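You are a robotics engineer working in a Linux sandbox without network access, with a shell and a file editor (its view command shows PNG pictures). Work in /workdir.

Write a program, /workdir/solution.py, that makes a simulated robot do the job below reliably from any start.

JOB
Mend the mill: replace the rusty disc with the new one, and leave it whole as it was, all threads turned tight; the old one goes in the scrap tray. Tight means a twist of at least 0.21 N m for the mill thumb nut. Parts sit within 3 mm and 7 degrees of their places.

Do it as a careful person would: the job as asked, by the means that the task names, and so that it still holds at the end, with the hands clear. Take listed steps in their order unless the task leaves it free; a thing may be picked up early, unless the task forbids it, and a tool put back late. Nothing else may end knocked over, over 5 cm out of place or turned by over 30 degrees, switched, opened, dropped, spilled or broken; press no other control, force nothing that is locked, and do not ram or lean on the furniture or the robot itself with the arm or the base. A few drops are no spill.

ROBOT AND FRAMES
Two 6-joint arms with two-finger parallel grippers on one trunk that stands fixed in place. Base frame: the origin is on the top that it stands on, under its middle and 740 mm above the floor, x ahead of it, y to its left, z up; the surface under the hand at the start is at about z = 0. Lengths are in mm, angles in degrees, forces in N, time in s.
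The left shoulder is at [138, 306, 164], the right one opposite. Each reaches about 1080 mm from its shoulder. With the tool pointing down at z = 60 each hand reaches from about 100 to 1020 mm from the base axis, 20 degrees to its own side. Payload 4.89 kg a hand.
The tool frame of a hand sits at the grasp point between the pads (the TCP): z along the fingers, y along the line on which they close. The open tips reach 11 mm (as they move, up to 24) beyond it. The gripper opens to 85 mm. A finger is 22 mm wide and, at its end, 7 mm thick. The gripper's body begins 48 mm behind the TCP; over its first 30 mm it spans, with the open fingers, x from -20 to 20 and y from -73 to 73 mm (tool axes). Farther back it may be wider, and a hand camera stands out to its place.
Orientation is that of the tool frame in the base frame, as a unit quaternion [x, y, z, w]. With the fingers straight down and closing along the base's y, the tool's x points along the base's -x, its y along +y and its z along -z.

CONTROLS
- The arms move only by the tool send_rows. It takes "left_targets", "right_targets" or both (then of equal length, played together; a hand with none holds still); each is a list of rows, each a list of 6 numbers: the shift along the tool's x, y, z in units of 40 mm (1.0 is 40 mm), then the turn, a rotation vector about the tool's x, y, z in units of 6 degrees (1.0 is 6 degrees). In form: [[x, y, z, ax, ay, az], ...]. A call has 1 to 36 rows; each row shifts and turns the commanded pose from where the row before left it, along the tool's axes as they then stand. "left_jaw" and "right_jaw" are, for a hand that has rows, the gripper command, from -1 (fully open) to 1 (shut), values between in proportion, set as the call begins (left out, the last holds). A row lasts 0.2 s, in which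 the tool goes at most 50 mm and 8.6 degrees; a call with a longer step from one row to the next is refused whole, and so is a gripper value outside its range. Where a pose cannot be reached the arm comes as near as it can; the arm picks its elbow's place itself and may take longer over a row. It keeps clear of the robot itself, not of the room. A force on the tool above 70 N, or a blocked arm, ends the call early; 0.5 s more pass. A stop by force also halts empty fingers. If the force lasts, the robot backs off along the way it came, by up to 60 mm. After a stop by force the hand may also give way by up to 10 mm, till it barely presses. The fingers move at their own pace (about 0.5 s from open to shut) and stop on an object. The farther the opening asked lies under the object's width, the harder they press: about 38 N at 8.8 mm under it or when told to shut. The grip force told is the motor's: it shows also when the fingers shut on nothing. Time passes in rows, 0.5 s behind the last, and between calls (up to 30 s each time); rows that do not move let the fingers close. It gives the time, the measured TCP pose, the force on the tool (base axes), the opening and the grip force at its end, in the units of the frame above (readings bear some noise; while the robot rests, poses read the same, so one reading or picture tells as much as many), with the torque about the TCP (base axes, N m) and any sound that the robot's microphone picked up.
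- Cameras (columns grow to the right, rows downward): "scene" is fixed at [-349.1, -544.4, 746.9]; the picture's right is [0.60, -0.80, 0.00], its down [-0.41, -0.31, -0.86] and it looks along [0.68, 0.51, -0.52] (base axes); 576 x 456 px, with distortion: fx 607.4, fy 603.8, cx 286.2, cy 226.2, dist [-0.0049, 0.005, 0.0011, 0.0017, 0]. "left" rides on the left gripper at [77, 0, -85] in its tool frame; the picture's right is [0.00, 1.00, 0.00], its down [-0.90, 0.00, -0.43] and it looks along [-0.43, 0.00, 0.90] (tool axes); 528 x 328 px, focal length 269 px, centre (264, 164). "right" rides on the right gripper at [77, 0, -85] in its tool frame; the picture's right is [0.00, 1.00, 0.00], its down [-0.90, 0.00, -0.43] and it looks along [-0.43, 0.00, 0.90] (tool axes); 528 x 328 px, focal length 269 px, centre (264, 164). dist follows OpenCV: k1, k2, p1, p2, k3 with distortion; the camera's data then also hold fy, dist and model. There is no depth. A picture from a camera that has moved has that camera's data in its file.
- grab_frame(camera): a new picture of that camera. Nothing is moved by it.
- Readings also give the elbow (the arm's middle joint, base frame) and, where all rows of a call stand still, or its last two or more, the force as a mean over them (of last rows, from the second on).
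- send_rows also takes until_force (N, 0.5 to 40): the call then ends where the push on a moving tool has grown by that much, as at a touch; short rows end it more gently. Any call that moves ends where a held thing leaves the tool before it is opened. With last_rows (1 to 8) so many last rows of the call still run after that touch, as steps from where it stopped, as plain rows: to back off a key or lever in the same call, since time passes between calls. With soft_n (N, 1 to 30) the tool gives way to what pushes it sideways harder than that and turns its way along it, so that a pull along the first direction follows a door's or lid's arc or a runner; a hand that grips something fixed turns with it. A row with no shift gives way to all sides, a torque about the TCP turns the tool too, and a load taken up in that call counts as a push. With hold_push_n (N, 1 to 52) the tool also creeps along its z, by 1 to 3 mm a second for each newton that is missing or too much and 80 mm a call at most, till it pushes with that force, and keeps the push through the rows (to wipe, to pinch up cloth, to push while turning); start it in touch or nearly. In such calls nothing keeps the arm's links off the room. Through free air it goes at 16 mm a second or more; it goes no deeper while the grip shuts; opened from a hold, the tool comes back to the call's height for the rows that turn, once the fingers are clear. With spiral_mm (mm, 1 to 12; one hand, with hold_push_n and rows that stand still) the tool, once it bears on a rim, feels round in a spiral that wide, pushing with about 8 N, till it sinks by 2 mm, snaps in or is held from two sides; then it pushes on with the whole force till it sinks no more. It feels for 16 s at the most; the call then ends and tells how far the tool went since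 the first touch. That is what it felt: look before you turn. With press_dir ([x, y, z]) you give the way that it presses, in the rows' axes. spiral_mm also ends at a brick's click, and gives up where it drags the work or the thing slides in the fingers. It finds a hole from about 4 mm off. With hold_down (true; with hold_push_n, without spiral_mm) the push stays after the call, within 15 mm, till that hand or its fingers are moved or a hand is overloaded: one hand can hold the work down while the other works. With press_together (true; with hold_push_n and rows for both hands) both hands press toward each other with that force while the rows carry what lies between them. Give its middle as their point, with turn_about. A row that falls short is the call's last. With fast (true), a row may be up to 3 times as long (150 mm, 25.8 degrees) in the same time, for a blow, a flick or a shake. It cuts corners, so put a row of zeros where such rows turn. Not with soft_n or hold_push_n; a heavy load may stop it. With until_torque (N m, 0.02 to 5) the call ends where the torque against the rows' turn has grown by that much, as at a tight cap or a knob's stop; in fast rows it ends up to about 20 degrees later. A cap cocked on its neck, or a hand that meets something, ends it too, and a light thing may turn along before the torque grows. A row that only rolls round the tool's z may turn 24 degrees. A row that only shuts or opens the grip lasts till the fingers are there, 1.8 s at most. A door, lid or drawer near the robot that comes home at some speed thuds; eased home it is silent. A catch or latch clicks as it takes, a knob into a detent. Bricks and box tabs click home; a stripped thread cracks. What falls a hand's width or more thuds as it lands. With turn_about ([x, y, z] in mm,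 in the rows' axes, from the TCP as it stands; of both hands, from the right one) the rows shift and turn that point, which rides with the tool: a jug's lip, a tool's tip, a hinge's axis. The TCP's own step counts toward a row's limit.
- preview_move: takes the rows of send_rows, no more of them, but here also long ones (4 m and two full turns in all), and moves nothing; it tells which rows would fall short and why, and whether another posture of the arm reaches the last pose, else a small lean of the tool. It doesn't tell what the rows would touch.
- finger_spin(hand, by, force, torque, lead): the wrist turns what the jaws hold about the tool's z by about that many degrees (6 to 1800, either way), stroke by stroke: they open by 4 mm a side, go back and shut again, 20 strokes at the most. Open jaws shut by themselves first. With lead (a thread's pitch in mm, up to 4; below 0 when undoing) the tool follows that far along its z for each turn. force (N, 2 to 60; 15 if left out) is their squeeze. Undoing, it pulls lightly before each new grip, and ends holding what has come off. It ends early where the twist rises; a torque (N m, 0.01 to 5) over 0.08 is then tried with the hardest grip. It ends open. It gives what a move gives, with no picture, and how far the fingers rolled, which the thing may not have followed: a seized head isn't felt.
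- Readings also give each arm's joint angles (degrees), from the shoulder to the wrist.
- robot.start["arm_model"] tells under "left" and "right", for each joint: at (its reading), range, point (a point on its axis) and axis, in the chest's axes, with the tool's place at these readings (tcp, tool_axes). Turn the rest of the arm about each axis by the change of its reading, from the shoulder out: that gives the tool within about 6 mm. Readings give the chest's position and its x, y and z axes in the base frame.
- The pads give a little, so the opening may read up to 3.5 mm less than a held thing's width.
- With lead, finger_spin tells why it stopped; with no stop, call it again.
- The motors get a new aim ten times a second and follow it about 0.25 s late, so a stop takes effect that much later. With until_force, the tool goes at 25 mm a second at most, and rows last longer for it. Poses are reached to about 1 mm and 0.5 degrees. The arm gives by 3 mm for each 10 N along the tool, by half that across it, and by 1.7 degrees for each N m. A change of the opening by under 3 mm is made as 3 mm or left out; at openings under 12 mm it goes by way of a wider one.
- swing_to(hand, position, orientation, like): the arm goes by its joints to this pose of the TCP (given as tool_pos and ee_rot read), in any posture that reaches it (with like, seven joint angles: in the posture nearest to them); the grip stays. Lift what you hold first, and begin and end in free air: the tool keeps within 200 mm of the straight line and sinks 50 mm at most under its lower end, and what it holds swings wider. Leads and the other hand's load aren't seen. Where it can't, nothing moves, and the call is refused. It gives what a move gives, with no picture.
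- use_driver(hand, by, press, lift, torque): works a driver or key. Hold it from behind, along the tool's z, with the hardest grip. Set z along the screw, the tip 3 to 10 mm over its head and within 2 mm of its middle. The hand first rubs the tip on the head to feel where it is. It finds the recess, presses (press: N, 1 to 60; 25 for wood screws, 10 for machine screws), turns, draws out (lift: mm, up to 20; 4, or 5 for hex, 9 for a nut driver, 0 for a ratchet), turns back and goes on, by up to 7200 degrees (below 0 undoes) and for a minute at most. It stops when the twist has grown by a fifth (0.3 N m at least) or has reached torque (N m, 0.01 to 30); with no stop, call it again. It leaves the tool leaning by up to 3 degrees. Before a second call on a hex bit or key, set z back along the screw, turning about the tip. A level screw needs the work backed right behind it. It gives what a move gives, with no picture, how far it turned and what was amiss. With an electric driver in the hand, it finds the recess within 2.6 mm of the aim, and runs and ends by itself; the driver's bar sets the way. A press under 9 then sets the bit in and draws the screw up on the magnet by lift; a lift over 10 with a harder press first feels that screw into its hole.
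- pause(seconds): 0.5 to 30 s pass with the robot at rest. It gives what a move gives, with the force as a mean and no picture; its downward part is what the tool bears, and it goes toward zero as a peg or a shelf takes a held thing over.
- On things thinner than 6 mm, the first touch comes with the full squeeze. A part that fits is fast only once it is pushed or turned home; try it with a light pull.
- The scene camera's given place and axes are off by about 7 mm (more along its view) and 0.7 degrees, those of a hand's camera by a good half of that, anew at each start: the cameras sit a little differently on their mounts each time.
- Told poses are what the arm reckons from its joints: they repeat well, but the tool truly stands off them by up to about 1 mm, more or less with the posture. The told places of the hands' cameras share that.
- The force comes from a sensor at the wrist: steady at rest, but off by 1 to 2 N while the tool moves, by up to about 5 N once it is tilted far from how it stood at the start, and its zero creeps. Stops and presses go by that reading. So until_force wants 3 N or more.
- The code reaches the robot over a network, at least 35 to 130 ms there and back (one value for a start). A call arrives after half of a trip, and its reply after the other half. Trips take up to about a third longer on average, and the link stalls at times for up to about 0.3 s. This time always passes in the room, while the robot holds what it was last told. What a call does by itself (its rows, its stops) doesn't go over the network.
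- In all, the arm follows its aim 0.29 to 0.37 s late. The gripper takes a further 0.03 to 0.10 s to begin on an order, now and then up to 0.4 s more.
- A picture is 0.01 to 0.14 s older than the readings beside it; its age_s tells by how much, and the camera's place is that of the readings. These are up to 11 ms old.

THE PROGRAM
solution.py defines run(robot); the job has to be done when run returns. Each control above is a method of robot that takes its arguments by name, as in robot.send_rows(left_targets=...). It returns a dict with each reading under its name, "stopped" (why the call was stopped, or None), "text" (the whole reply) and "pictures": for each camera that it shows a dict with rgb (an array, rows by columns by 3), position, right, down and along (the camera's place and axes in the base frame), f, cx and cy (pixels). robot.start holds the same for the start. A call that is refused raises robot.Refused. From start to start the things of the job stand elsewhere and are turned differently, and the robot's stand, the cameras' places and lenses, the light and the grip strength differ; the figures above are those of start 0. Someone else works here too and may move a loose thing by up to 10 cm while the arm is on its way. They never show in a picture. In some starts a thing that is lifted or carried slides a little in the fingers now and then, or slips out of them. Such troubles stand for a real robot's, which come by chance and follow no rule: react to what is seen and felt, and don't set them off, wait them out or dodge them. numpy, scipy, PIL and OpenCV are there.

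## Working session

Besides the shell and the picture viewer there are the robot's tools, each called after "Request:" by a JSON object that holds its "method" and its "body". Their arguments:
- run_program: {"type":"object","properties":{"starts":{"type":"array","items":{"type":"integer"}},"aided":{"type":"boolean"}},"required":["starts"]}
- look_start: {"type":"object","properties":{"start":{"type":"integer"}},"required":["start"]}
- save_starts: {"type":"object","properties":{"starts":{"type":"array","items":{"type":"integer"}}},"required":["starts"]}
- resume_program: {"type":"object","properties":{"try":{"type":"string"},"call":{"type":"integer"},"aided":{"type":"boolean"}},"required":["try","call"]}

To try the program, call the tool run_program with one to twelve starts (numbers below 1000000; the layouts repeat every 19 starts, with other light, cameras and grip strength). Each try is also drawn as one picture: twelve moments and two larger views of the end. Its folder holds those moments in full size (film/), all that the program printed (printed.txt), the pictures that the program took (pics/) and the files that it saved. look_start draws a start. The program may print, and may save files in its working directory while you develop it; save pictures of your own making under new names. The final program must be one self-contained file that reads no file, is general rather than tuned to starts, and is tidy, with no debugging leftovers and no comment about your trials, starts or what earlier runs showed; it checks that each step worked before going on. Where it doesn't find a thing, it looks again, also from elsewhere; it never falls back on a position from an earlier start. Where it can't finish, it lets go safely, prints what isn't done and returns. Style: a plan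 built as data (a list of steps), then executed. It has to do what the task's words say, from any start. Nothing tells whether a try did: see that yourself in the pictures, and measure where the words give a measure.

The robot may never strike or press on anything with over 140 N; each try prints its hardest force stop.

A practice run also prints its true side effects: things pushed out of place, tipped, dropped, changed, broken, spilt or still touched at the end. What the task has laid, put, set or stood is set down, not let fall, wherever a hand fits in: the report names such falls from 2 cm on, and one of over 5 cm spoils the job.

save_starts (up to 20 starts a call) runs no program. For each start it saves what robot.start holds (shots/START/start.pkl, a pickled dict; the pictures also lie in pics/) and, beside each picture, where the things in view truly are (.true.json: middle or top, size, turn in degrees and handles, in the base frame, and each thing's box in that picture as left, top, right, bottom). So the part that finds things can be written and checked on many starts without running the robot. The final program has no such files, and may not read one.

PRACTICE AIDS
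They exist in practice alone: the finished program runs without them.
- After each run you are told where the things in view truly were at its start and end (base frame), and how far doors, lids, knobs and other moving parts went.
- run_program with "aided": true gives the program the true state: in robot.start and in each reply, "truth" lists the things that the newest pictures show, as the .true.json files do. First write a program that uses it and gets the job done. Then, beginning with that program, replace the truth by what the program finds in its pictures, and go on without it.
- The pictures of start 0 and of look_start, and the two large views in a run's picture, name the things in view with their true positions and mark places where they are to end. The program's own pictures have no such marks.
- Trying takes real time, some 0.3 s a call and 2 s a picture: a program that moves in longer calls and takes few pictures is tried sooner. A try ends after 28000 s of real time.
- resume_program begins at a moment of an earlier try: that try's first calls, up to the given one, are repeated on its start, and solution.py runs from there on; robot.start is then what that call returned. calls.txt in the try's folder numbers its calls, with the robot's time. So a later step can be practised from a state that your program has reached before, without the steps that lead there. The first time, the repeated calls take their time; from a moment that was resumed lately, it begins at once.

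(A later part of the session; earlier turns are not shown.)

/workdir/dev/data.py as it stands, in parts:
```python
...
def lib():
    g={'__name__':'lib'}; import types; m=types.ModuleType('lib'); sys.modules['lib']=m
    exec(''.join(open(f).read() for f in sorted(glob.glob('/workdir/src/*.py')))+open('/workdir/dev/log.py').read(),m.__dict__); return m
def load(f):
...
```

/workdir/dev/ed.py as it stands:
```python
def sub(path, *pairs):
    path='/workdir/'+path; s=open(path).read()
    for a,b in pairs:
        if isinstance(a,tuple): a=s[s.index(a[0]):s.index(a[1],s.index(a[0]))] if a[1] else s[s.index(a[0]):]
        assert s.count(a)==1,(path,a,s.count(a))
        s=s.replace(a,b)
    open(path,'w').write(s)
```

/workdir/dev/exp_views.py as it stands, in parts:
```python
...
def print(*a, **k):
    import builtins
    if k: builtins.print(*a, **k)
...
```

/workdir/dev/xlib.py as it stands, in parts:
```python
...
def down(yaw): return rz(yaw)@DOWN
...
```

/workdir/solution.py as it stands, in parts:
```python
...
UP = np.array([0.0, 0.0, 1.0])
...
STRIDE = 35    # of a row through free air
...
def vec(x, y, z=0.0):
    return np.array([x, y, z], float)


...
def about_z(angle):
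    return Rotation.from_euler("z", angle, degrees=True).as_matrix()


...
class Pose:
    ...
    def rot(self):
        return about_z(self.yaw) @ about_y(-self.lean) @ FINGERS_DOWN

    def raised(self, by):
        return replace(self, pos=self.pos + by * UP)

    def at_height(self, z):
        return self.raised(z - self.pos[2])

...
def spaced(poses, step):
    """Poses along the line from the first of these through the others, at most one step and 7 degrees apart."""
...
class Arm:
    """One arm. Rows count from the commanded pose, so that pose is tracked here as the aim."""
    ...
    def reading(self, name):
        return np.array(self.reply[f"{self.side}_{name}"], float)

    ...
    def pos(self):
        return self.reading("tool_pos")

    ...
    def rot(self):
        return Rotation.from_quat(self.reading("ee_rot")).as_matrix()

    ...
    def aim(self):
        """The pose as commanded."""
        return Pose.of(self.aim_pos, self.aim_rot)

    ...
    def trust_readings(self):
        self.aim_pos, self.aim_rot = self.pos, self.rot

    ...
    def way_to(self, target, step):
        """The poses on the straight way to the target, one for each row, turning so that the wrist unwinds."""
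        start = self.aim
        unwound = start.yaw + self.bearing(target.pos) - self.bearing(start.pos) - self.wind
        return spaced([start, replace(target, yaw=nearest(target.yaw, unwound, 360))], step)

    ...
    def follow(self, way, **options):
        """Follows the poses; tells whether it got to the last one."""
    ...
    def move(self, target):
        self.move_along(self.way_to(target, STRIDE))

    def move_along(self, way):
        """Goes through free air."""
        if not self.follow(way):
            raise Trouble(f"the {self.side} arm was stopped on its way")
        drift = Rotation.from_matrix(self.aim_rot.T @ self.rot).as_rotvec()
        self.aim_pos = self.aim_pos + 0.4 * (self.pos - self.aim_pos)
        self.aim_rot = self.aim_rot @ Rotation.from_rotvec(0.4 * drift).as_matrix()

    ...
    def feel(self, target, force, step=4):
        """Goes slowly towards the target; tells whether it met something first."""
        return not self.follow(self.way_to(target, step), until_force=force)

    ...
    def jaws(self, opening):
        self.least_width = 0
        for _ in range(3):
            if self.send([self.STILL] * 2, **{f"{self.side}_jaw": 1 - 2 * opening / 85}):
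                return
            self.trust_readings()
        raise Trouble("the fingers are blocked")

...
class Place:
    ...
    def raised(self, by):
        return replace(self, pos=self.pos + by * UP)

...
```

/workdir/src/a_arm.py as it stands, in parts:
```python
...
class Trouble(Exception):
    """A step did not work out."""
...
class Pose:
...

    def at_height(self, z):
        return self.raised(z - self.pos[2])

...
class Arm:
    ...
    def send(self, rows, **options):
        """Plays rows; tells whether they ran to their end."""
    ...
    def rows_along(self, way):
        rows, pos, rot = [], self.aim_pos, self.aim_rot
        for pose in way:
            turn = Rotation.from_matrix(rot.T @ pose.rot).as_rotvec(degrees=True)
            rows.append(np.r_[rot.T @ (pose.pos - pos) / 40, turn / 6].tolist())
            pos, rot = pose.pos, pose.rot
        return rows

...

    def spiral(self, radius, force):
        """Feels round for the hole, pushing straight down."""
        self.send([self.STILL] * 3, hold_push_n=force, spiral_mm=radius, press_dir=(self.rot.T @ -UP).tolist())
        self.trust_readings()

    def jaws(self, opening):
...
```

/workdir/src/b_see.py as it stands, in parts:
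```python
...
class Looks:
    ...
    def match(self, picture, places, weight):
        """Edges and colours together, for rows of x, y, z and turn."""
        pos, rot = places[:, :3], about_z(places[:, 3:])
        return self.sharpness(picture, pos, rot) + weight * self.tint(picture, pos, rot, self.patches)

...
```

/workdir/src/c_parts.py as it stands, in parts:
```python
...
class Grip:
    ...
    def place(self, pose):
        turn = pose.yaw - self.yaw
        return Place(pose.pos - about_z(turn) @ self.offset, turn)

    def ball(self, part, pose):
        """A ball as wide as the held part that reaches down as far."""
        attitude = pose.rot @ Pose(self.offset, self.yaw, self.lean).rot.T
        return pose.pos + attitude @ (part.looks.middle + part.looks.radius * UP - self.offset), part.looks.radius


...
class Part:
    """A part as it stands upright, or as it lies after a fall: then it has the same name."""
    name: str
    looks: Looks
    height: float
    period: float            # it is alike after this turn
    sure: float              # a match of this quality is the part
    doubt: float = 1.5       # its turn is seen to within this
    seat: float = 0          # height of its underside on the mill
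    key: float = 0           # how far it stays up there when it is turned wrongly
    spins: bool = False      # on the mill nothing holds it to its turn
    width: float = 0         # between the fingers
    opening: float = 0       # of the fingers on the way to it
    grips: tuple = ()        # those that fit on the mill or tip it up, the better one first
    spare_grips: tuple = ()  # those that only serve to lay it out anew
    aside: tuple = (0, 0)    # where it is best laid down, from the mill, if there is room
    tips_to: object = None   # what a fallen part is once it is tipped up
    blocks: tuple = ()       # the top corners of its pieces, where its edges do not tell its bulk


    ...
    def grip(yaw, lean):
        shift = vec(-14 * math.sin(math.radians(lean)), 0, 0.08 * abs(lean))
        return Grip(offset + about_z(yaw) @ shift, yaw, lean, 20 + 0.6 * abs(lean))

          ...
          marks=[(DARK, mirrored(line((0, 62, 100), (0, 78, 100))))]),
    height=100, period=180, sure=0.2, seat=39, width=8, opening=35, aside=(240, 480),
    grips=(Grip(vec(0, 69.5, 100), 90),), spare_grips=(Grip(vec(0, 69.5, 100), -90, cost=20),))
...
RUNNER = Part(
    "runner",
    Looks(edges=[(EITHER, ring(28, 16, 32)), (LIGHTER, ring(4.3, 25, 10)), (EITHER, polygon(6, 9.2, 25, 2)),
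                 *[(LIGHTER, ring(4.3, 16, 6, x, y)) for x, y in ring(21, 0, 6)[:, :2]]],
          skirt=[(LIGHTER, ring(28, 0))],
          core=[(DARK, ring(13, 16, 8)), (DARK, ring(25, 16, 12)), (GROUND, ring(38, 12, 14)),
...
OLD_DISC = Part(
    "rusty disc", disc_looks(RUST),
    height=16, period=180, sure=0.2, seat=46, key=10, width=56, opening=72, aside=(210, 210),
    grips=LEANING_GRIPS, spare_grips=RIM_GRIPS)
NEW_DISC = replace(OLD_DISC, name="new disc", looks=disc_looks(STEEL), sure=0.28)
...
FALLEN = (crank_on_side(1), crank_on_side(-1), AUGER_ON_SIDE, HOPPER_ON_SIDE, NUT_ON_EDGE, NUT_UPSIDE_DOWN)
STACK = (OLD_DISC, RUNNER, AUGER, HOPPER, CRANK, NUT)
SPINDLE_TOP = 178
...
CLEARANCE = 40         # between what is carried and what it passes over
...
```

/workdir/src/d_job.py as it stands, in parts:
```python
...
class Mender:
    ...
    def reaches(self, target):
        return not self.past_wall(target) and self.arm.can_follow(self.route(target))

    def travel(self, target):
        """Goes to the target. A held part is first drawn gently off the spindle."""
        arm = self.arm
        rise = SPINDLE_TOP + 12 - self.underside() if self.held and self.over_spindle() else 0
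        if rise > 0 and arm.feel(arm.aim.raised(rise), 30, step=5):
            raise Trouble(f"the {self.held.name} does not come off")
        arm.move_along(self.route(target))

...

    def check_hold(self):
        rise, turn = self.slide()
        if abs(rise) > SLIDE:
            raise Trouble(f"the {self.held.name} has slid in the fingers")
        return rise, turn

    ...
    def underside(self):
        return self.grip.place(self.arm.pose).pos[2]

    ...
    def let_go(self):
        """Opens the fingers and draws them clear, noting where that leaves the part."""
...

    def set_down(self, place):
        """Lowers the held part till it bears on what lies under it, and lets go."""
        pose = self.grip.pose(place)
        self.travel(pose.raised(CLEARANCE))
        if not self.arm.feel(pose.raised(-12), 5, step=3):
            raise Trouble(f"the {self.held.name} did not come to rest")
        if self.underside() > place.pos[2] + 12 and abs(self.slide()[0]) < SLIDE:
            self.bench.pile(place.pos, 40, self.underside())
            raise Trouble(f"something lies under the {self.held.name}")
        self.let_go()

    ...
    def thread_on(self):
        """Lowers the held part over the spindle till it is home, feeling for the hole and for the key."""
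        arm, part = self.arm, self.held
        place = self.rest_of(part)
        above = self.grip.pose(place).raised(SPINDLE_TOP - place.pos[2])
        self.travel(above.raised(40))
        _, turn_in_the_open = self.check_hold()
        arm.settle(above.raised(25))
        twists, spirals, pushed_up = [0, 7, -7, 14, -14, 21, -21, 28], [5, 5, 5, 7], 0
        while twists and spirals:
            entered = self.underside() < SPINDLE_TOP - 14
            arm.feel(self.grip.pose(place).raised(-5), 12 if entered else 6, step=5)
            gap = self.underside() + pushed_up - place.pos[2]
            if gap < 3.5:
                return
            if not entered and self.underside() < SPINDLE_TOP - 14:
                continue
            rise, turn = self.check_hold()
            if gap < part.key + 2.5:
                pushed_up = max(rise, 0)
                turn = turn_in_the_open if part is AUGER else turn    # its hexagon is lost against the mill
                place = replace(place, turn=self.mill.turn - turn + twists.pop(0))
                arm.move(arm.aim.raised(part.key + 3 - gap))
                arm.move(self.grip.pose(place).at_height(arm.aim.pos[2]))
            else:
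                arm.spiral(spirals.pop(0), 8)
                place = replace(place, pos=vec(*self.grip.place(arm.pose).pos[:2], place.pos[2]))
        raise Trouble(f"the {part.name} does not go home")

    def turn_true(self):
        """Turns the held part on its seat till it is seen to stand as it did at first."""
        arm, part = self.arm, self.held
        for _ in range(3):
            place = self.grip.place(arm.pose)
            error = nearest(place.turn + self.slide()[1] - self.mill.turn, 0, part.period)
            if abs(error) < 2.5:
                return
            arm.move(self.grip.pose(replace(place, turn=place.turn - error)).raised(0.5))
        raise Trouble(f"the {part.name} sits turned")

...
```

View /workdir/v/a.png

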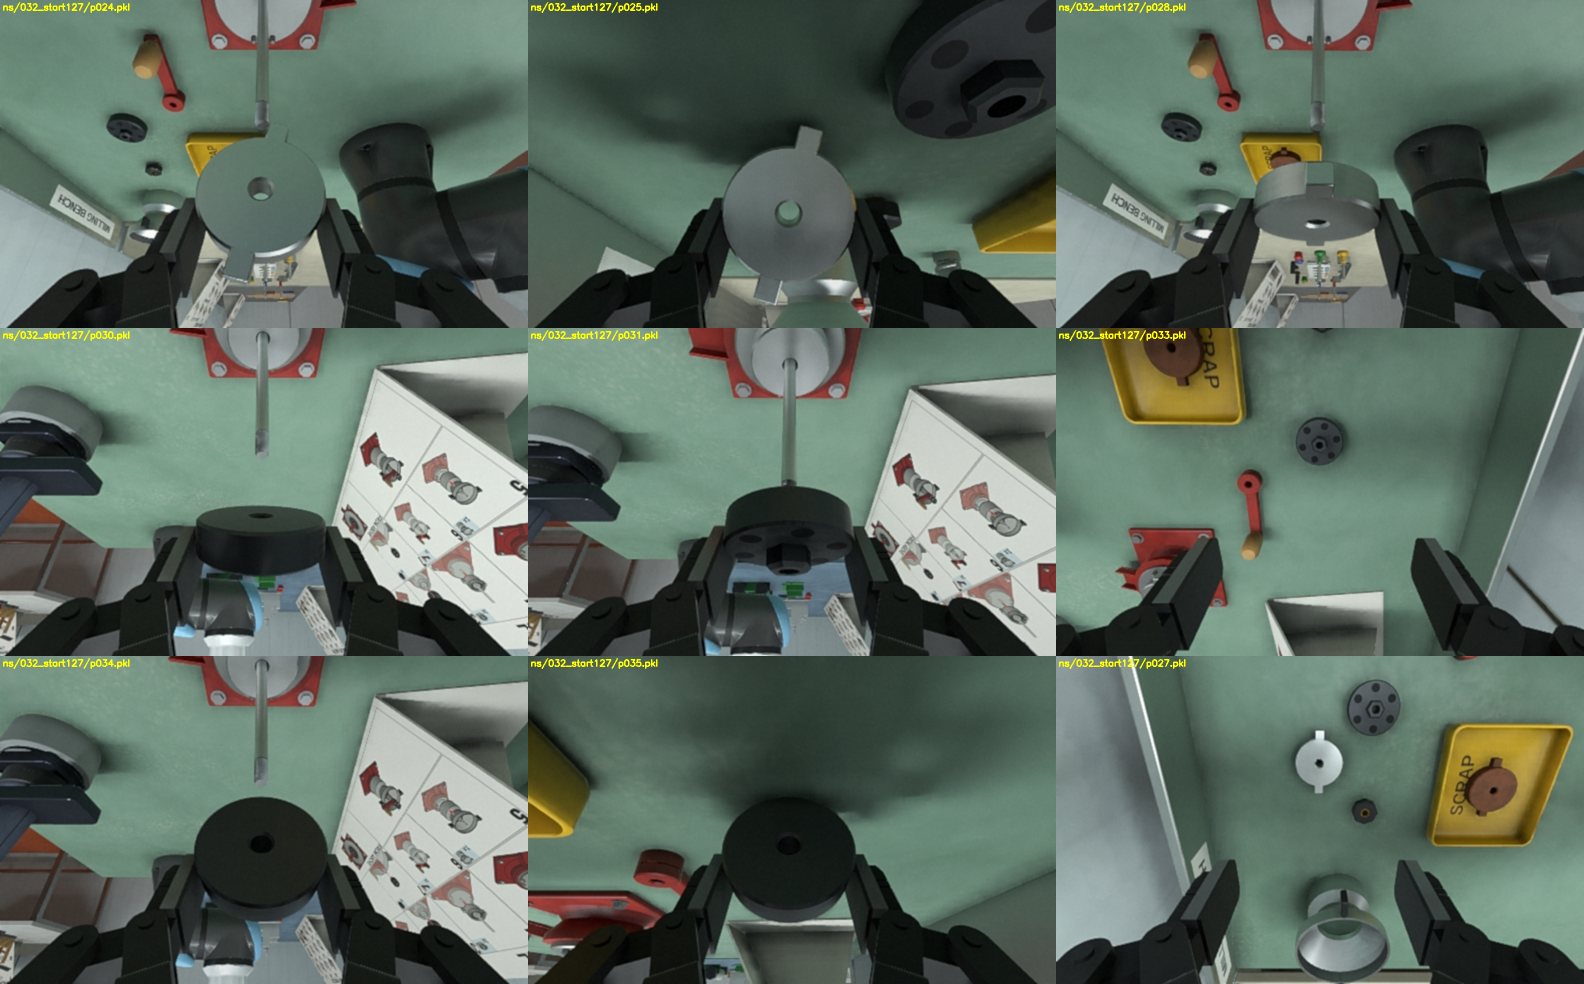

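```bash
cd /workdir; cat > dev/widths.py <<'EOF'
import glob,re,collections,sys
C=collections.Counter(); n=0
for f in sorted(glob.glob('/workdir/runs/0[23][0-9]_*/log.txt')):
    step='';w0=None;seq=[];out=[]
    for l in open(f):
        if '# STEP' in l: step=l[10:].strip()
        m=re.match(r'(\d+) t\d+ (\S+) \[(.*?)\] yaw (\S+) tilt (\S+) .* w (\S+)',l)
        if not m: continue
        w=float(m.group(6))
        if m.group(2).startswith('jaws<shut_on') and 50<w<60 and ('disc' in step or 'runner' in step) and 'take_from' in m.group(2) and w!=59.9 and w<58: w0=w; seq=[w]; tilt=round(float(m.group(5))); z=m.group(3).split()[-1]; call=m.group(1); continue
        if w0:
            if w>60 or w<5:
                s=sorted(set(seq),reverse=True); C[tilt, 'slip' if w<5 else 'steady' if max(s)-min(s)<.45 else 'moved']+=1
                if w>5 and max(s)-min(s)>=.45: out.append('%s@%s tilt%d z%s %s'%(step[-14:],call,tilt,z,[k for i,k in enumerate(seq) if i==0 or k!=seq[i-1]]))
                w0=None
            else: seq.append(w)
    if out: print(f.split('/')[-2],'; '.join(out))
print(sorted(C.items()))
EOF
python3 dev/widths.py; head -c 1500 runs/032_start127/calls.txt; sed -n '295,303p' runs/032_start127/calls.txt | cut -c1-300
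```

```text
020_start21 the scrap tray@234 tilt33 z70.5 [56.1, 8.0]; n the new disc@307 tilt33 z24.1 [56.1, 55.6]
021_start38 rop rusty disc@340 tilt33 z70.8 [55.9, 7.9]
021_start46 rop rusty disc@436 tilt33 z70.8 [56.1, 55.5]; rop rusty disc@465 tilt0 z21.7 [56.1, 55.5]
025_start64 off the runner@205 tilt33 z87.1 [56.0, 8.1]
025_start71 the scrap tray@206 tilt33 z70.2 [56.1, 55.8, 55.1]
029_start75 off the runner@187 tilt33 z86.5 [56.0, 8.0]
030_start100 off the runner@190 tilt33 z86.5 [56.1, 8.0]
030_start103 the scrap tray@211 tilt33 z70.6 [56.0, 55.6, 55.2]
030_start108 n the new disc@281 tilt33 z23.6 [55.9, 55.6, 55.3, 54.7, 54.1]
031_start108 the scrap tray@233 tilt33 z71.1 [55.9, 8.0]
031_start114 n the new disc@235 tilt33 z25.3 [56.0, 55.5]
032_start127 n the new disc@299 tilt33 z24.5 [56.0, 54.0];  on the runner@361 tilt33 z23.8 [56.0, 55.5, 54.0, 53.6];  on the runner@394 tilt33 z25.0 [56.0, 54.0]
[((0, 'moved'), 1), ((0, 'steady'), 21), ((1, 'steady'), 1), ((20, 'slip'), 2), ((20, 'steady'), 10), ((32, 'steady'), 1), ((33, 'moved'), 15), ((33, 'slip'), 10), ((33, 'steady'), 308)]
1 1.8 s send_rows
2 5.8 s send_rows
3 8.8 s send_rows
4 11.6 s send_rows
5 16.8 s send_rows
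6 17.8 s send_rows
7 17.9 s grab_frame
8 21.8 s send_rows
9 22.8 s send_rows
10 22.9 s grab_frame
11 26.9 s send_rows
12 27.9 s send_rows
13 28.0 s grab_frame
14 32.9 s send_rows
15 34.0 s send_rows
16 34.1 s grab_frame
17 41.3 s send_rows
18 42.3 s send_rows
19 42.4 s grab_frame
20 46.9 s send_rows
21 47.9 s send_rows
22 48.1 s grab_frame
23 55.8 s send_rows
24 57.0 s send_rows
25 57.2 s grab_frame
26 60.8 s send_rows
27 61.8 s send_rows
28 61.9 s grab_frame
29 67.3 s send_rows
30 68.4 s send_rows
31 68.5 s grab_frame
32 69.0 s preview_move
33 69.1 s preview_move
34 69.2 s preview_move
35 69.3 s preview_move
36 69.5 s preview_move
37 69.6 s preview_move
38 69.7 s preview_move
39 69.9 s preview_move
40 70.0 s preview_move
41 70.1 s preview_move
42 70.2 s preview_move
43 70.4 s preview_move
44 70.5 s preview_move
45 70.6 s preview_move
46 70.7 s preview_move
47 70.9 s preview_move
48 71.0 s preview_move
49 71.1 s preview_move
50 71.2 s preview_move
51 71.4 s preview_move
52 71.5 s preview_move
53 71.7 s preview_move
54 71.8 s preview_move
55 71.9 s preview_move
56 72.0 s preview_move
57 72.2 s preview_move
58 72.3 s preview_move
59 72.4 s preview_move
60 72.5 s preview_move
61 72.7 s preview_move
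62 75.1 s send_rows
63 80.6 s send_rows
64 81.6 s send_rows
65 83.0 s send_rows
66 85.2 s send_rows
67 86.2 s send_rows
68 87.2 s send_rows
69 88.7 s send_rows
70 91.9 s send_rows
71 93.3 s sen295 490.1 s send_rows
296 491.4 s send_rows
297 493.7 s send_rows
298 494.7 s send_rows
299 496.1 s send_rows
300 499.8 s send_rows
301 500.9 s send_rows
302 501.1 s grab_frame
303 502.5 s send_rows
```

```bash
cd /workdir; cat > dev/exp_piv.py <<'EOF'


def run(robot):
    print({k: v for k, v in robot.start.items() if k.startswith('left')}, list(robot.start))
    robot.start.setdefault('arm_model', {'left': {'point': [[138, 306, 0]]}})
    arm = Arm(robot, 'left')
    def tell(tag):
        r = robot.grab_frame(camera='left'); t = [t for t in r['truth'] if t['name'] == 'new disc']
        print(tag, arm.reply['t'], arm.pos, arm.width, arm.reading('finger_force'), t and (t[0]['centre'], t[0]['tilt'], t[0]['foot_top_z']))
    tell('start')
    for dz in (3, 5, 10, 20, 0, 0, 60, 100, 0):
        arm.move(arm.aim.raised(dz)); tell(dz)
EOF
cat src/*.py dev/exp_piv.py > solution.py
```

```text
(no output)
```

Request:
{"method": "resume_program", "body": {"try": "032_start127", "call": 299, "aided": true}}

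```text
start 127: the program ran to its end; ended at 507 s after 19 calls; force stops 0; side effects: cm disc is still touched; picture: runs/033_start127/film.png
truly, at the start (base frame, mm): new disc middle [144.0, 217.0, 8.0], turned -33.0 degrees; mill runner middle [270.0, 140.0, 74.0], turned -90.0 degrees; feed auger middle [270.0, 140.0, 115.0], turned -90.0 degrees; corn hopper middle [270.0, 140.0, 89.0], turned -90.0 degrees; mill crank middle [270.0, 100.0, 170.0], turned -90.0 degrees; mill thumb nut middle [270.0, 140.0, 171.0], turned -90.0 degrees; scrap top [330.0, 440.0, 4.0], turned -90.0 degrees; corn mill leaflet middle [510.0, -122.0, 133.0], turned -84.0 degrees; scrap tray middle [330.0, 440.0, 13.0], turned -90.0 degrees
truly, at the end (base frame, mm): new disc middle [271.0, -41.0, 205.0], turned -90.0 degrees; mill runner middle [481.0, 350.0, 13.0], turned -89.0 degrees; feed auger middle [359.0, 620.0, 38.0], turned -90.0 degrees; corn hopper middle [510.0, 621.0, 50.0], turned -90.0 degrees; mill crank middle [391.0, 250.0, 26.0], turned -90.0 degrees; mill thumb nut middle [481.0, 471.0, 9.0], turned -180.0 degrees; rusty disc middle [330.0, 441.0, 12.0], turned -90.0 degrees; scrap top [330.0, 440.0, 4.0], turned -90.0 degrees; corn mill leaflet middle [510.0, -122.0, 133.0], turned -84.0 degrees
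{'left_tool_pos': [269.9, -44.9, 24.6], 'left_ee_rot': [-0.677, 0.679, 0.2, 0.201], 'left_contact_force': [-1.1, -1.2, -1.1], 'left_mean force': [-0.54, -1.62, -1.17], 'left_torque': [0.28, -0.17, -0.03], 'left_width': 56.0, 'left_finger_force': 43.8, 'left_joint angles': [58.4, 32.2, 0.0, 97.0, 100.4, 106.6, 152.5], 'left_elbow': [173.1, 223.1, 523.8], "left joints allow a turn about the tool's z of": [320.0, -20.0]} ['stopped', 'text', 't', 'left_tool_pos', 'left_ee_rot', 'left_contact_force', 'left_mean force', 'left_torque', 'left_width', 'left_finger_force', 'left_joint angles', 'left_elbow', 'right_tool_pos', 'right_ee_rot', 'right_contact_force', 'right_mean force', 'right_torque', 'right_width', 'right_finger_force', 'right_joint angles', 'right_elbow', "left joints allow a turn about the tool's z of", 'chest position', 'chest axes', 'truth', 'pictures', 'arm_model']
start 496.1 [269.9 -44.9  24.6] 56.0 43.8 ([271.0, -41.0, 8.0], 0, [0.0, 16.0])
3 497.3 [269.6 -44.7  25.6] 56.0 43.7 ([271.0, -40.0, 9.0], 0, [1.0, 17.0])
5 498.4 [269.9 -44.9  31.2] 56.0 43.1 ([271.0, -41.0, 15.0], 0, [7.0, 23.0])
10 499.5 [270.6 -44.9  42. ] 56.0 43.4 ([271.0, -40.0, 26.0], 0, [18.0, 33.0])
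20 500.6 [269.9 -44.6  62. ] 56.0 43.5 ([271.0, -40.0, 45.0], 0, [38.0, 53.0])
0 501.8 [270.  -44.7  62.1] 56.0 44.0 ([271.0, -40.0, 45.0], 0, [38.0, 53.0])
0 502.9 [270.  -44.7  62.1] 56.0 44.4 ([271.0, -40.0, 45.0], 0, [38.0, 53.0])
60 504.2 [270.7 -44.9 122.3] 56.0 43.4 ([271.0, -40.0, 106.0], 0, [98.0, 114.0])
100 505.8 [270.1 -45.3 221.6] 56.0 43.7 ([271.0, -40.0, 205.0], 0, [197.0, 213.0])
0 507.0 [270.2 -45.6 221.7] 56.0 43.2 ([271.0, -41.0, 205.0], 0, [197.0, 213.0])
```

```bash
cd /workdir; cat > dev/exp_piv.py <<'EOF'


def run(robot):
    arm = Arm(robot, 'left')
    def tell(tag):
        r = robot.grab_frame(camera='left'); t = [t for t in r['truth'] if t['name'] == 'new disc']
        print(tag, arm.reply['t'], arm.pos, arm.width, arm.reading('finger_force'), t and (t[0]['centre'], t[0]['tilt'], t[0]['foot_top_z']))
    tell('start')
    p = arm.aim
    for k in range(3):
        arm.move_along(spaced([arm.aim, p.at_height(242), replace(p, pos=vec(270, 135, 242))], STRIDE)); tell('there')
        arm.move_along(spaced([arm.aim, p.at_height(242), p.at_height(80)], STRIDE)); tell('back')
EOF
cat src/*.py dev/exp_piv.py > solution.py
```

```text
(no output)
```

Request:
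{"method": "resume_program", "body": {"try": "032_start127", "call": 299, "aided": true}}

```text
start 127: the program ran to its end; ended at 514 s after 13 calls; force stops 0; side effects: cm disc is still touched; picture: runs/034_start127/film.png
truly, at the start (base frame, mm): new disc middle [144.0, 217.0, 8.0], turned -33.0 degrees; mill runner middle [270.0, 140.0, 74.0], turned -90.0 degrees; feed auger middle [270.0, 140.0, 115.0], turned -90.0 degrees; corn hopper middle [270.0, 140.0, 89.0], turned -90.0 degrees; mill crank middle [270.0, 100.0, 170.0], turned -90.0 degrees; mill thumb nut middle [270.0, 140.0, 171.0], turned -90.0 degrees; scrap top [330.0, 440.0, 4.0], turned -90.0 degrees; corn mill leaflet middle [510.0, -122.0, 133.0], turned -84.0 degrees; scrap tray middle [330.0, 440.0, 13.0], turned -90.0 degrees
truly, at the end (base frame, mm): new disc middle [271.0, -40.0, 63.0], turned -90.0 degrees; mill runner middle [481.0, 350.0, 13.0], turned -89.0 degrees; feed auger middle [359.0, 620.0, 38.0], turned -90.0 degrees; corn hopper middle [510.0, 621.0, 50.0], turned -90.0 degrees; mill crank middle [391.0, 250.0, 26.0], turned -90.0 degrees; mill thumb nut middle [481.0, 471.0, 9.0], turned -180.0 degrees; rusty disc middle [330.0, 441.0, 12.0], turned -90.0 degrees; scrap top [330.0, 440.0, 4.0], turned -90.0 degrees; corn mill leaflet middle [510.0, -122.0, 133.0], turned -84.0 degrees
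start 496.1 [269.9 -44.9  24.6] 56.0 43.8 ([271.0, -41.0, 8.0], 0, [0.0, 16.0])
there 499.4 [270.1 134.5 241. ] 56.0 43.8 ([271.0, 139.0, 224.0], 0, [216.0, 232.0])
back 502.4 [270.  -44.7  79.7] 56.0 44.0 ([271.0, -40.0, 63.0], 0, [55.0, 71.0])
there 505.4 [269.7 135.1 241.5] 56.0 43.7 ([271.0, 140.0, 225.0], 0, [217.0, 233.0])
back 508.3 [270.4 -45.1  79.8] 56.0 43.4 ([271.0, -41.0, 63.0], 0, [55.0, 71.0])
there 511.2 [270.1 135.4 241.7] 56.0 43.2 ([271.0, 140.0, 225.0], 0, [217.0, 233.0])
back 514.2 [270.2 -45.   79.8] 56.0 43.7 ([271.0, -40.0, 63.0], 0, [55.0, 71.0])
```

```bash
cd /workdir; cat > dev/exp_piv.py <<'EOF'


def run(robot):
    arm = Arm(robot, 'left')
    def tell(tag):
        r = robot.grab_frame(camera='left'); t = [t for t in r['truth'] if t['name'] == 'new disc']
        print(tag, arm.reply['t'], arm.pos, arm.width, arm.reading('contact_force'), t and (t[0]['centre'], t[0]['tilt'], t[0]['foot_top_z']))
    tell('start')
    p = replace(arm.aim, pos=vec(270, -45, 24.5))
    ahead = about_z(p.yaw)[:, 0]
    arm.move_along(spaced([arm.aim, p.at_height(242), replace(p, pos=p.pos + 40 * ahead + 48 * UP)], STRIDE)); tell('above')
    for k in range(6):
        t = replace(arm.aim, pos=arm.aim.pos - 12 * ahead - 7 * UP)
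        print(arm.feel(t, 8, step=3)); tell(k)
    print(arm.feel(arm.aim.raised(-20), 5, step=3)); tell('down')
EOF
cat src/*.py dev/exp_piv.py > solution.py
```

```text
(no output)
```

Request:
{"method": "resume_program", "body": {"try": "032_start127", "call": 301, "aided": true}}

```text
start 127: the program ran to its end; ended at 515 s after 17 calls; force stops 0; side effects: cm disc is still touched; picture: runs/035_start127/film.png
truly, at the start (base frame, mm): new disc middle [144.0, 217.0, 8.0], turned -33.0 degrees; mill runner middle [270.0, 140.0, 74.0], turned -90.0 degrees; feed auger middle [270.0, 140.0, 115.0], turned -90.0 degrees; corn hopper middle [270.0, 140.0, 89.0], turned -90.0 degrees; mill crank middle [270.0, 100.0, 170.0], turned -90.0 degrees; mill thumb nut middle [270.0, 140.0, 171.0], turned -90.0 degrees; scrap top [330.0, 440.0, 4.0], turned -90.0 degrees; corn mill leaflet middle [510.0, -122.0, 133.0], turned -84.0 degrees; scrap tray middle [330.0, 440.0, 13.0], turned -90.0 degrees
truly, at the end (base frame, mm): new disc middle [272.0, -33.0, 37.0], turned 3.0 degrees; mill runner middle [481.0, 350.0, 13.0], turned -89.0 degrees; feed auger middle [359.0, 620.0, 38.0], turned -90.0 degrees; corn hopper middle [510.0, 621.0, 50.0], turned -90.0 degrees; mill crank middle [391.0, 250.0, 26.0], turned -90.0 degrees; mill thumb nut middle [481.0, 471.0, 9.0], turned -180.0 degrees; rusty disc middle [330.0, 441.0, 12.0], turned -90.0 degrees; scrap top [330.0, 440.0, 4.0], turned -90.0 degrees; corn mill leaflet middle [510.0, -122.0, 133.0], turned -84.0 degrees
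start 500.9 [269.9 135.4 242.4] 54.0 [-1.  -1.9 -5.3] ([270.0, 137.0, 222.0], 91, [179.0, 265.0])
above 504.2 [271.6  -4.9  72.7] 54.0 [-0.4 -1.5 -4.8] ([273.0, -4.0, 52.0], 91, [9.0, 95.0])
False
0 506.1 [271.2 -17.2  65. ] 54.0 [-0.2 -0.8 -4.9] ([272.0, -16.0, 45.0], 90, [2.0, 88.0])
False
1 508.1 [271.4 -29.   58.2] 54.0 [-0.6 -0.2 -4.4] ([272.0, -28.0, 38.0], 90, [-5.0, 80.0])
True
2 509.6 [271.5 -33.7  57.6] 54.0 [-0.4 -2.  -1.4] ([272.0, -33.0, 37.0], 90, [-6.0, 80.0])
True
3 510.9 [271.2 -34.1  57.5] 54.0 [-0.6 -2.9 -1.5] ([272.0, -33.0, 37.0], 90, [-6.0, 80.0])
True
4 512.3 [271.7 -34.4  57.4] 54.0 [-0.5 -2.4 -1.5] ([272.0, -33.0, 37.0], 91, [-6.0, 80.0])
True
5 513.6 [271.6 -34.   57.4] 54.0 [-0.8 -2.3 -2.2] ([272.0, -33.0, 37.0], 91, [-6.0, 80.0])
True
down 514.8 [271.5 -33.9  57.4] 54.0 [-0.8 -1.8 -3.9] ([272.0, -33.0, 37.0], 91, [-6.0, 80.0])
```

```bash
cd /workdir; cat > dev/exp_piv.py <<'EOF'


def run(robot):
    arm = Arm(robot, 'left')
    def tell(tag):
        r = robot.grab_frame(camera='left'); t = [t for t in r['truth'] if t['name'] == 'new disc']
        print(tag, arm.reply['t'], arm.pos, arm.width, arm.reading('contact_force'), t and (t[0]['centre'], t[0]['tilt'], t[0]['foot_top_z']), arm.reply['stopped'])
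    tell('start')
    p = replace(arm.aim, pos=vec(270, -45, 24.5))
    ahead = about_z(p.yaw)[:, 0]
    arm.move_along(spaced([arm.aim, p.at_height(242), replace(p, pos=p.pos + 25 * ahead + 42 * UP)], STRIDE)); tell('above')
    print(arm.feel(arm.aim.raised(-50), 3, step=3)); tell('down')
    for k in range(5):
        t = replace(arm.aim, pos=arm.aim.pos - 12 * ahead)
        arm.follow(arm.way_to(t, 2), hold_push_n=8, press_dir=(arm.rot.T @ -UP).tolist()); arm.trust_readings(); tell(k)
EOF
cat src/*.py dev/exp_piv.py > solution.py
```

```text
(no output)
```

Request:
{"method": "resume_program", "body": {"try": "032_start127", "call": 301, "aided": true}}

```text
start 127: the program ran to its end; ended at 517 s after 15 calls; force stops 0; side effects: cm disc is still touched; picture: runs/036_start127/film.png
truly, at the start (base frame, mm): new disc middle [144.0, 217.0, 8.0], turned -33.0 degrees; mill runner middle [270.0, 140.0, 74.0], turned -90.0 degrees; feed auger middle [270.0, 140.0, 115.0], turned -90.0 degrees; corn hopper middle [270.0, 140.0, 89.0], turned -90.0 degrees; mill crank middle [270.0, 100.0, 170.0], turned -90.0 degrees; mill thumb nut middle [270.0, 140.0, 171.0], turned -90.0 degrees; scrap top [330.0, 440.0, 4.0], turned -90.0 degrees; corn mill leaflet middle [510.0, -122.0, 133.0], turned -84.0 degrees; scrap tray middle [330.0, 440.0, 13.0], turned -90.0 degrees
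truly, at the end (base frame, mm): new disc middle [272.0, -80.0, 37.0], turned -1.0 degrees; mill runner middle [481.0, 350.0, 13.0], turned -89.0 degrees; feed auger middle [359.0, 620.0, 38.0], turned -90.0 degrees; corn hopper middle [510.0, 621.0, 50.0], turned -90.0 degrees; mill crank middle [391.0, 250.0, 26.0], turned -90.0 degrees; mill thumb nut middle [481.0, 471.0, 9.0], turned -180.0 degrees; rusty disc middle [330.0, 441.0, 12.0], turned -90.0 degrees; scrap top [330.0, 440.0, 4.0], turned -90.0 degrees; corn mill leaflet middle [510.0, -122.0, 133.0], turned -84.0 degrees
start 500.9 [269.9 135.4 242.4] 54.0 [-1.  -1.9 -5.3] ([270.0, 137.0, 222.0], 91, [179.0, 265.0]) None
above 504.2 [271.5 -20.6  66.5] 54.0 [-0.4 -1.5 -4.8] ([272.0, -20.0, 46.0], 91, [3.0, 89.0]) None
True
down 506.0 [271.6 -20.3  57.4] 54.0 [-0.8 -1.2 -4.4] ([272.0, -19.0, 37.0], 91, [-6.0, 80.0]) stopped in row 5 (left hand): the force on the tool changed by as much as was asked; the commanded pose now lies on the row's line, as far along as the tool got
0 508.1 [271.8 -32.8  57.5] 54.0 [-0.5  2.5  4.3] ([273.0, -32.0, 37.0], 90, [-6.0, 80.0]) None
1 510.3 [271.1 -44.5  57.4] 54.0 [-1.2  2.   4.2] ([272.0, -43.0, 37.0], 90, [-6.0, 80.0]) None
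2 512.4 [271.3 -56.7  57.5] 54.0 [-0.1  2.4  4.7] ([272.0, -56.0, 37.0], 90, [-6.0, 80.0]) None
3 514.6 [271.6 -68.7  57.3] 54.0 [-0.8  2.1  4. ] ([272.0, -68.0, 37.0], 90, [-6.0, 80.0]) None
4 516.7 [271.3 -81.1  57.3] 54.0 [-0.4  1.7  3.3] ([272.0, -80.0, 37.0], 90, [-6.0, 80.0]) None
```

```bash
cd /workdir; cat > dev/exp_piv.py <<'EOF'


def run(robot):
    arm = Arm(robot, 'left')
    def tell(tag):
        r = robot.grab_frame(camera='left'); t = [t for t in r['truth'] if t['name'] in ('new disc', 'mill runner') and abs(t['centre'][1] - arm.pos[1]) < 40]
        print(tag, arm.reply['t'], arm.pos, arm.width, arm.reading('contact_force'), t and (t[0]['centre'], t[0]['tilt']), (arm.reply['stopped'] or '')[:60])
    tell('start')
    p = replace(arm.aim, pos=vec(270, -45, 24.5) if arm.aim.yaw > 0 else vec(480, 350, 24.5))
    ahead = about_z(p.yaw)[:, 0]
    arm.move_along(spaced([arm.aim, p.at_height(242), replace(p, pos=p.pos + 25 * ahead + 42 * UP, lean=45)], STRIDE)); tell('above')
    print(arm.feel(arm.aim.raised(-50), 3, step=3)); tell('down')
    for k in range(5):
        t = replace(arm.aim, pos=arm.aim.pos - 10 * ahead)
        arm.follow(arm.way_to(t, 2), hold_push_n=15, press_dir=(arm.rot.T @ -UP).tolist()); arm.trust_readings(); tell(k)
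    arm.jaws(72); tell('open')
EOF
cat src/*.py dev/exp_piv.py > solution.py
```

```text
(no output)
```

Request:
{"method": "resume_program", "body": {"try": "032_start127", "call": 301, "aided": true}}

```text
start 127: the program ran to its end; ended at 518 s after 17 calls; force stops 0; side effects: none; picture: runs/037_start127/film.png
truly, at the start (base frame, mm): new disc middle [144.0, 217.0, 8.0], turned -33.0 degrees; mill runner middle [270.0, 140.0, 74.0], turned -90.0 degrees; feed auger middle [270.0, 140.0, 115.0], turned -90.0 degrees; corn hopper middle [270.0, 140.0, 89.0], turned -90.0 degrees; mill crank middle [270.0, 100.0, 170.0], turned -90.0 degrees; mill thumb nut middle [270.0, 140.0, 171.0], turned -90.0 degrees; scrap top [330.0, 440.0, 4.0], turned -90.0 degrees; corn mill leaflet middle [510.0, -122.0, 133.0], turned -84.0 degrees; scrap tray middle [330.0, 440.0, 13.0], turned -90.0 degrees
truly, at the end (base frame, mm): new disc middle [272.0, -62.0, 8.0], turned -75.0 degrees; mill runner middle [481.0, 350.0, 13.0], turned -89.0 degrees; feed auger middle [359.0, 620.0, 38.0], turned -90.0 degrees; corn hopper middle [510.0, 621.0, 50.0], turned -90.0 degrees; mill crank middle [391.0, 250.0, 26.0], turned -90.0 degrees; mill thumb nut middle [481.0, 471.0, 9.0], turned -180.0 degrees; rusty disc middle [330.0, 441.0, 12.0], turned -90.0 degrees; scrap top [330.0, 440.0, 4.0], turned -90.0 degrees; corn mill leaflet middle [510.0, -122.0, 133.0], turned -84.0 degrees
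start 500.9 [269.9 135.4 242.4] 54.0 [-1.  -1.9 -5.3] ([270.0, 137.0, 222.0], 91) 
above 504.2 [271.4 -20.4  66.4] 54.0 [-0.5 -2.2 -5.6] ([272.0, -15.0, 47.0], 79) 
True
down 506.0 [271.5 -19.9  57.4] 54.0 [-0.3 -2.2 -6. ] ([272.0, -14.0, 38.0], 78) stopped in row 6 (left hand): the force on the tool changed 
0 508.0 [272.1 -31.8  55. ] 54.0 [ 0.1 -2.   6.8] ([273.0, -25.0, 36.0], 62) 
1 509.9 [271.8 -41.6  50.4] 54.0 [ 0.8 -2.5  2.8] ([273.0, -34.0, 33.0], 47) 
2 512.0 [271.8 -51.2  41.8] 54.0 [ 0.3 -2.8  0.4] ([273.0, -43.0, 25.0], 29) 
3 513.9 [271.3 -60.1  31.2] 54.0 [-0.8 -0.1 -0.3] ([272.0, -52.0, 15.0], 11) 
4 516.1 [271.3 -70.8  23.6] 54.0 [-0.7  2.6  9. ] ([272.0, -62.0, 8.0], 0) 
open 518.0 [271.2 -71.1  23.6] 72.8 [-0.4 -1.7 -2.4] ([272.0, -62.0, 8.0], 0)
```

Request:
{"method": "resume_program", "body": {"try": "032_start127", "call": 396, "aided": true}}

```text
start 127: the program ran to its end; ended at 678 s after 17 calls; force stops 0; side effects: none; picture: runs/038_start127/film.png
truly, at the start (base frame, mm): new disc middle [144.0, 217.0, 8.0], turned -33.0 degrees; mill runner middle [270.0, 140.0, 74.0], turned -90.0 degrees; feed auger middle [270.0, 140.0, 115.0], turned -90.0 degrees; corn hopper middle [270.0, 140.0, 89.0], turned -90.0 degrees; mill crank middle [270.0, 100.0, 170.0], turned -90.0 degrees; mill thumb nut middle [270.0, 140.0, 171.0], turned -90.0 degrees; scrap top [330.0, 440.0, 4.0], turned -90.0 degrees; corn mill leaflet middle [510.0, -122.0, 133.0], turned -84.0 degrees; scrap tray middle [330.0, 440.0, 13.0], turned -90.0 degrees
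truly, at the end (base frame, mm): 
start 659.6 [270.  144.6 242.3] 54.0 [-0.1  2.  -3.3] [] 
above 663.3 [479.4 325.4  65.9] 54.0 [ 0.3  1.9 -2.5] [] 
True
down 665.8 [479.5 324.5  47. ] 54.0 [ 0.2  2.3 -2. ] [] stopped in row 9 (left hand): the force on the tool changed 
0 667.8 [480.2 334.9  44.9] 54.0 [-0.3  0.7  7.3] [] 
1 669.7 [479.4 344.8  40.1] 54.0 [2.  0.2 2.9] [] 
2 671.7 [479.5 354.7  33.8] 54.0 [1.  0.3 2.1] [] 
3 673.6 [479.4 364.4  27.9] 54.0 [ 0.  -0.2  2.8] [] 
4 675.5 [479.3 374.4  26.6] 54.0 [-1.7 -2.7 12.5] [] 
open 677.5 [479.2 374.8  26.6] 72.4 [0.  2.2 0.5] []
```

```bash
cd /workdir; cp -r src old/src_v4; cat > /tmp/e2.py <<'EOF'
import sys; sys.path.insert(0,'/workdir/dev')
from ed import sub
sub('src/a_arm.py',
("""    def at_height(self, z):
""","""    def advanced(self, by):
        \"\"\"Shifted level, the way that the fingers slant.\"\"\"
        return replace(self, pos=self.pos + math.copysign(1, self.lean) * by * about_z(self.yaw)[:, 0])

    def at_height(self, z):
"""),
("""    def spiral(self, radius, force):
        \"\"\"Feels round for the hole, pushing straight down.\"\"\"
        self.send([self.STILL] * 3, hold_push_n=force, spiral_mm=radius, press_dir=(self.rot.T @ -UP).tolist())
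        self.trust_readings()
""","""    def press(self, rows, force, **options):
        \"\"\"Plays rows while pushing straight down.\"\"\"
        self.send(rows, hold_push_n=force, press_dir=(self.rot.T @ -UP).tolist(), **options)
        self.trust_readings()

    def spiral(self, radius, force):
        \"\"\"Feels round for the hole.\"\"\"
        self.press([self.STILL] * 3, force, spiral_mm=radius)

    def wipe(self, target, force):
        self.press(self.rows_along(self.way_to(target, 1.5)), force)
"""))
sub('src/c_parts.py',
("""        \"\"\"A ball as wide as the held part that reaches down as far.\"\"\"
""","""        \"\"\"A ball as wide as the held part that reaches down as far as the part may hang.\"\"\"
"""),
("""        return pose.pos + attitude @ (part.looks.middle + part.looks.radius * UP - self.offset), part.looks.radius
""","""        middle = pose.pos + attitude @ (part.looks.middle + part.looks.radius * UP - self.offset)
        return middle - part.sag * UP, part.looks.radius
"""),
("""    width: float = 0         # between the fingers
""","""    sag: float = 0           # how far it may sink by swinging in the fingers
    width: float = 0         # between the fingers
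"""),
("seat=39, width=8,","seat=39, sag=50, width=8,"),
("STACK = (","DISCS = (OLD_DISC, NEW_DISC, RUNNER)\nSTACK = ("))
sub('src/d_job.py',
("""    def check_hold(self):
""","""    def has_swung(self):
        \"\"\"Whether a disc may stand on edge between the slanted pads. They then sink in deeper.\"\"\"
        return self.held in DISCS and self.grip.lean != 0 and self.arm.width < self.held.width - 0.8

    def check_hold(self):
"""),
("""    def set_down(self, place):
        \"\"\"Lowers the held part till it bears on what lies under it, and lets go.\"\"\"
        pose = self.grip.pose(place)
        self.travel(pose.raised(CLEARANCE))
""","""    def drag_flat(self, pose):
        \"\"\"Draws a disc's lower edge over the bench, so that it swings back and lies on its underside.\"\"\"
        arm, start = self.arm, replace(pose, lean=1.35 * pose.lean).advanced(40)
        arm.move(start.raised(CLEARANCE + 5))
        arm.feel(start.raised(-12), 4, step=3)
        arm.wipe(arm.aim.advanced(-52), 15)

    def set_down(self, place):
        \"\"\"Lowers the held part till it bears on what lies under it, and lets go.\"\"\"
        pose = self.grip.pose(place)
        self.travel(pose.raised(CLEARANCE + self.held.sag))
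        if self.has_swung() and self.held is not OLD_DISC:
            self.drag_flat(pose)
            return self.let_go()
"""),
("""        self.travel(above.raised(40))
""","""        self.travel(above.raised(CLEARANCE + part.sag))
        if self.has_swung():
            raise Trouble(f"the {part.name} has swung in the fingers")
"""),
("""            if abs(error) < 2.5:
                return
            arm.move(self.grip.pose(replace(place, turn=place.turn - error)).raised(0.5))
""","""            pose = self.grip.pose(replace(place, turn=place.turn - error)).raised(0.5)
            if abs(error) < 2.5 or part is RUNNER and not self.reaches(pose):    # the crank will take it along
                return
            arm.move(pose)
"""))
EOF
python3 /tmp/e2.py; cat src/*.py dev/log.py > solution.py; cat dev/exp_job.py | head -60
```

```text
# ---- experiment: the whole job with forced drops along the real routes
X = dict(done=set(), rng=None, open=None)
_travel = Mender.travel
def xtravel(m, target):
    arm = m.arm; s = TAP[0]
    if X['rng'] is None: X['rng'] = np.random.default_rng(int(m.robot.start['pictures']['left']['rgb'].sum()) + SEED)
    rng = X['rng']
    if m.held and s.step_ not in X['done']:
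        X['done'].add(s.step_)
        if rng.random() < CHANCE.get(m.held.name, 0):
            rise = SPINDLE_TOP + 12 - m.underside() if m.over_spindle() else 0
            if rise > 0: arm.feel(arm.aim.raised(rise), 30, step=5)
            way = spaced([arm.aim, *m.route(target)], 5)
            ks = [k for k, p in enumerate(way) if ZONE[0] <= apart(m.grip.place(p).pos, m.mill.pos) < ZONE[1] and m.grip.place(p).pos[2] > 30]
            if ks:
                k = int(rng.choice(ks)); arm.follow(spaced([arm.aim, *way[:k + 1]], STRIDE))
                note('XDROP %s from z %.0f at %s' % (m.held.name, m.underside(), np.round(m.grip.place(arm.pose).pos - m.mill.pos)[:2]))
                arm.least_width = 0; X['open'] = (m.held.name, s.n)
                arm.follow(spaced([arm.aim, *way[k:k + 6]], STRIDE), left_jaw=1 - 2 * min(85, arm.width + 7) / 85)
                arm.trust_readings(); m.look()
                t = s.seen.get(NAMES[m.held.name]); note('XREST %s' % (t and (np.round(t['centre'] - m.mill.pos).tolist(), t['tilt']),))
                raise Trouble('forced drop')
    _travel(m, target)
Mender.travel = xtravel
_succeeds2 = succeeds
def succeeds(m, title, *a):
    ok = _succeeds2(m, title, *a); s = TAP[0]
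    if X['open']:
        t = s.truth[NAMES[X['open'][0]]]
        note('XRESULT %s calls %d' % ('ok' if ok else 'FAILED', s.n - X['open'][1]) + ('' if ok else ' at %s tilt %s' % (np.round(t['centre'] - m.mill.pos), t['tilt']))); X['open'] = None
    return ok
_run2 = run
def run(robot): X.update(done=set(), rng=None, open=None); _run2(robot)
def print(*a, **k):
    import builtins
    if k: builtins.print(*a, **k)
ATTEMPTS = 5
SEED = 0
ZONE = (0, 130)
CHANCE = {'thumb nut': .15, 'crank': .25, 'hopper': .4, 'auger': .5, 'runner': .6, 'rusty disc': .7, 'new disc': .7}
PLAN = PLAN[:-2]
```

```bash
cd /workdir; grep -n -E 'has_swung|drag_flat|\.sag|def advanced|def wipe|DISCS' src/*.py; cat src/*.py dev/log.py > solution.py; python3 -c "import ast;ast.parse(open('solution.py').read());print('ok')"; awk 'length>120' src/*.py
```

```text
src/a_arm.py:69:    def advanced(self, by):
src/a_arm.py:241:    def wipe(self, target, force):
src/c_parts.py:25:        return middle - part.sag * UP, part.looks.radius
src/c_parts.py:214:DISCS = (OLD_DISC, NEW_DISC, RUNNER)
src/d_job.py:139:    def has_swung(self):
src/d_job.py:141:        return self.held in DISCS and self.grip.lean != 0 and self.arm.width < self.held.width - 0.8
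src/d_job.py:253:    def drag_flat(self, pose):
src/d_job.py:263:        self.travel(pose.raised(CLEARANCE + self.held.sag))
src/d_job.py:264:        if self.has_swung() and self.held is not OLD_DISC:
src/d_job.py:265:            self.drag_flat(pose)
src/d_job.py:306:        self.travel(above.raised(CLEARANCE + part.sag))
src/d_job.py:307:        if self.has_swung():
ok
```

```bash
cd /workdir; cat > /tmp/e3.py <<'EOF'
import sys; sys.path.insert(0,'/workdir/dev')
from ed import sub
sub('src/d_job.py',
("self.arm.width < self.held.width - 0.8","0.8 < self.held.width - self.arm.width < 6"))
EOF
python3 /tmp/e3.py; cat src/*.py dev/log.py > solution.py
```

```text
(no output)
```

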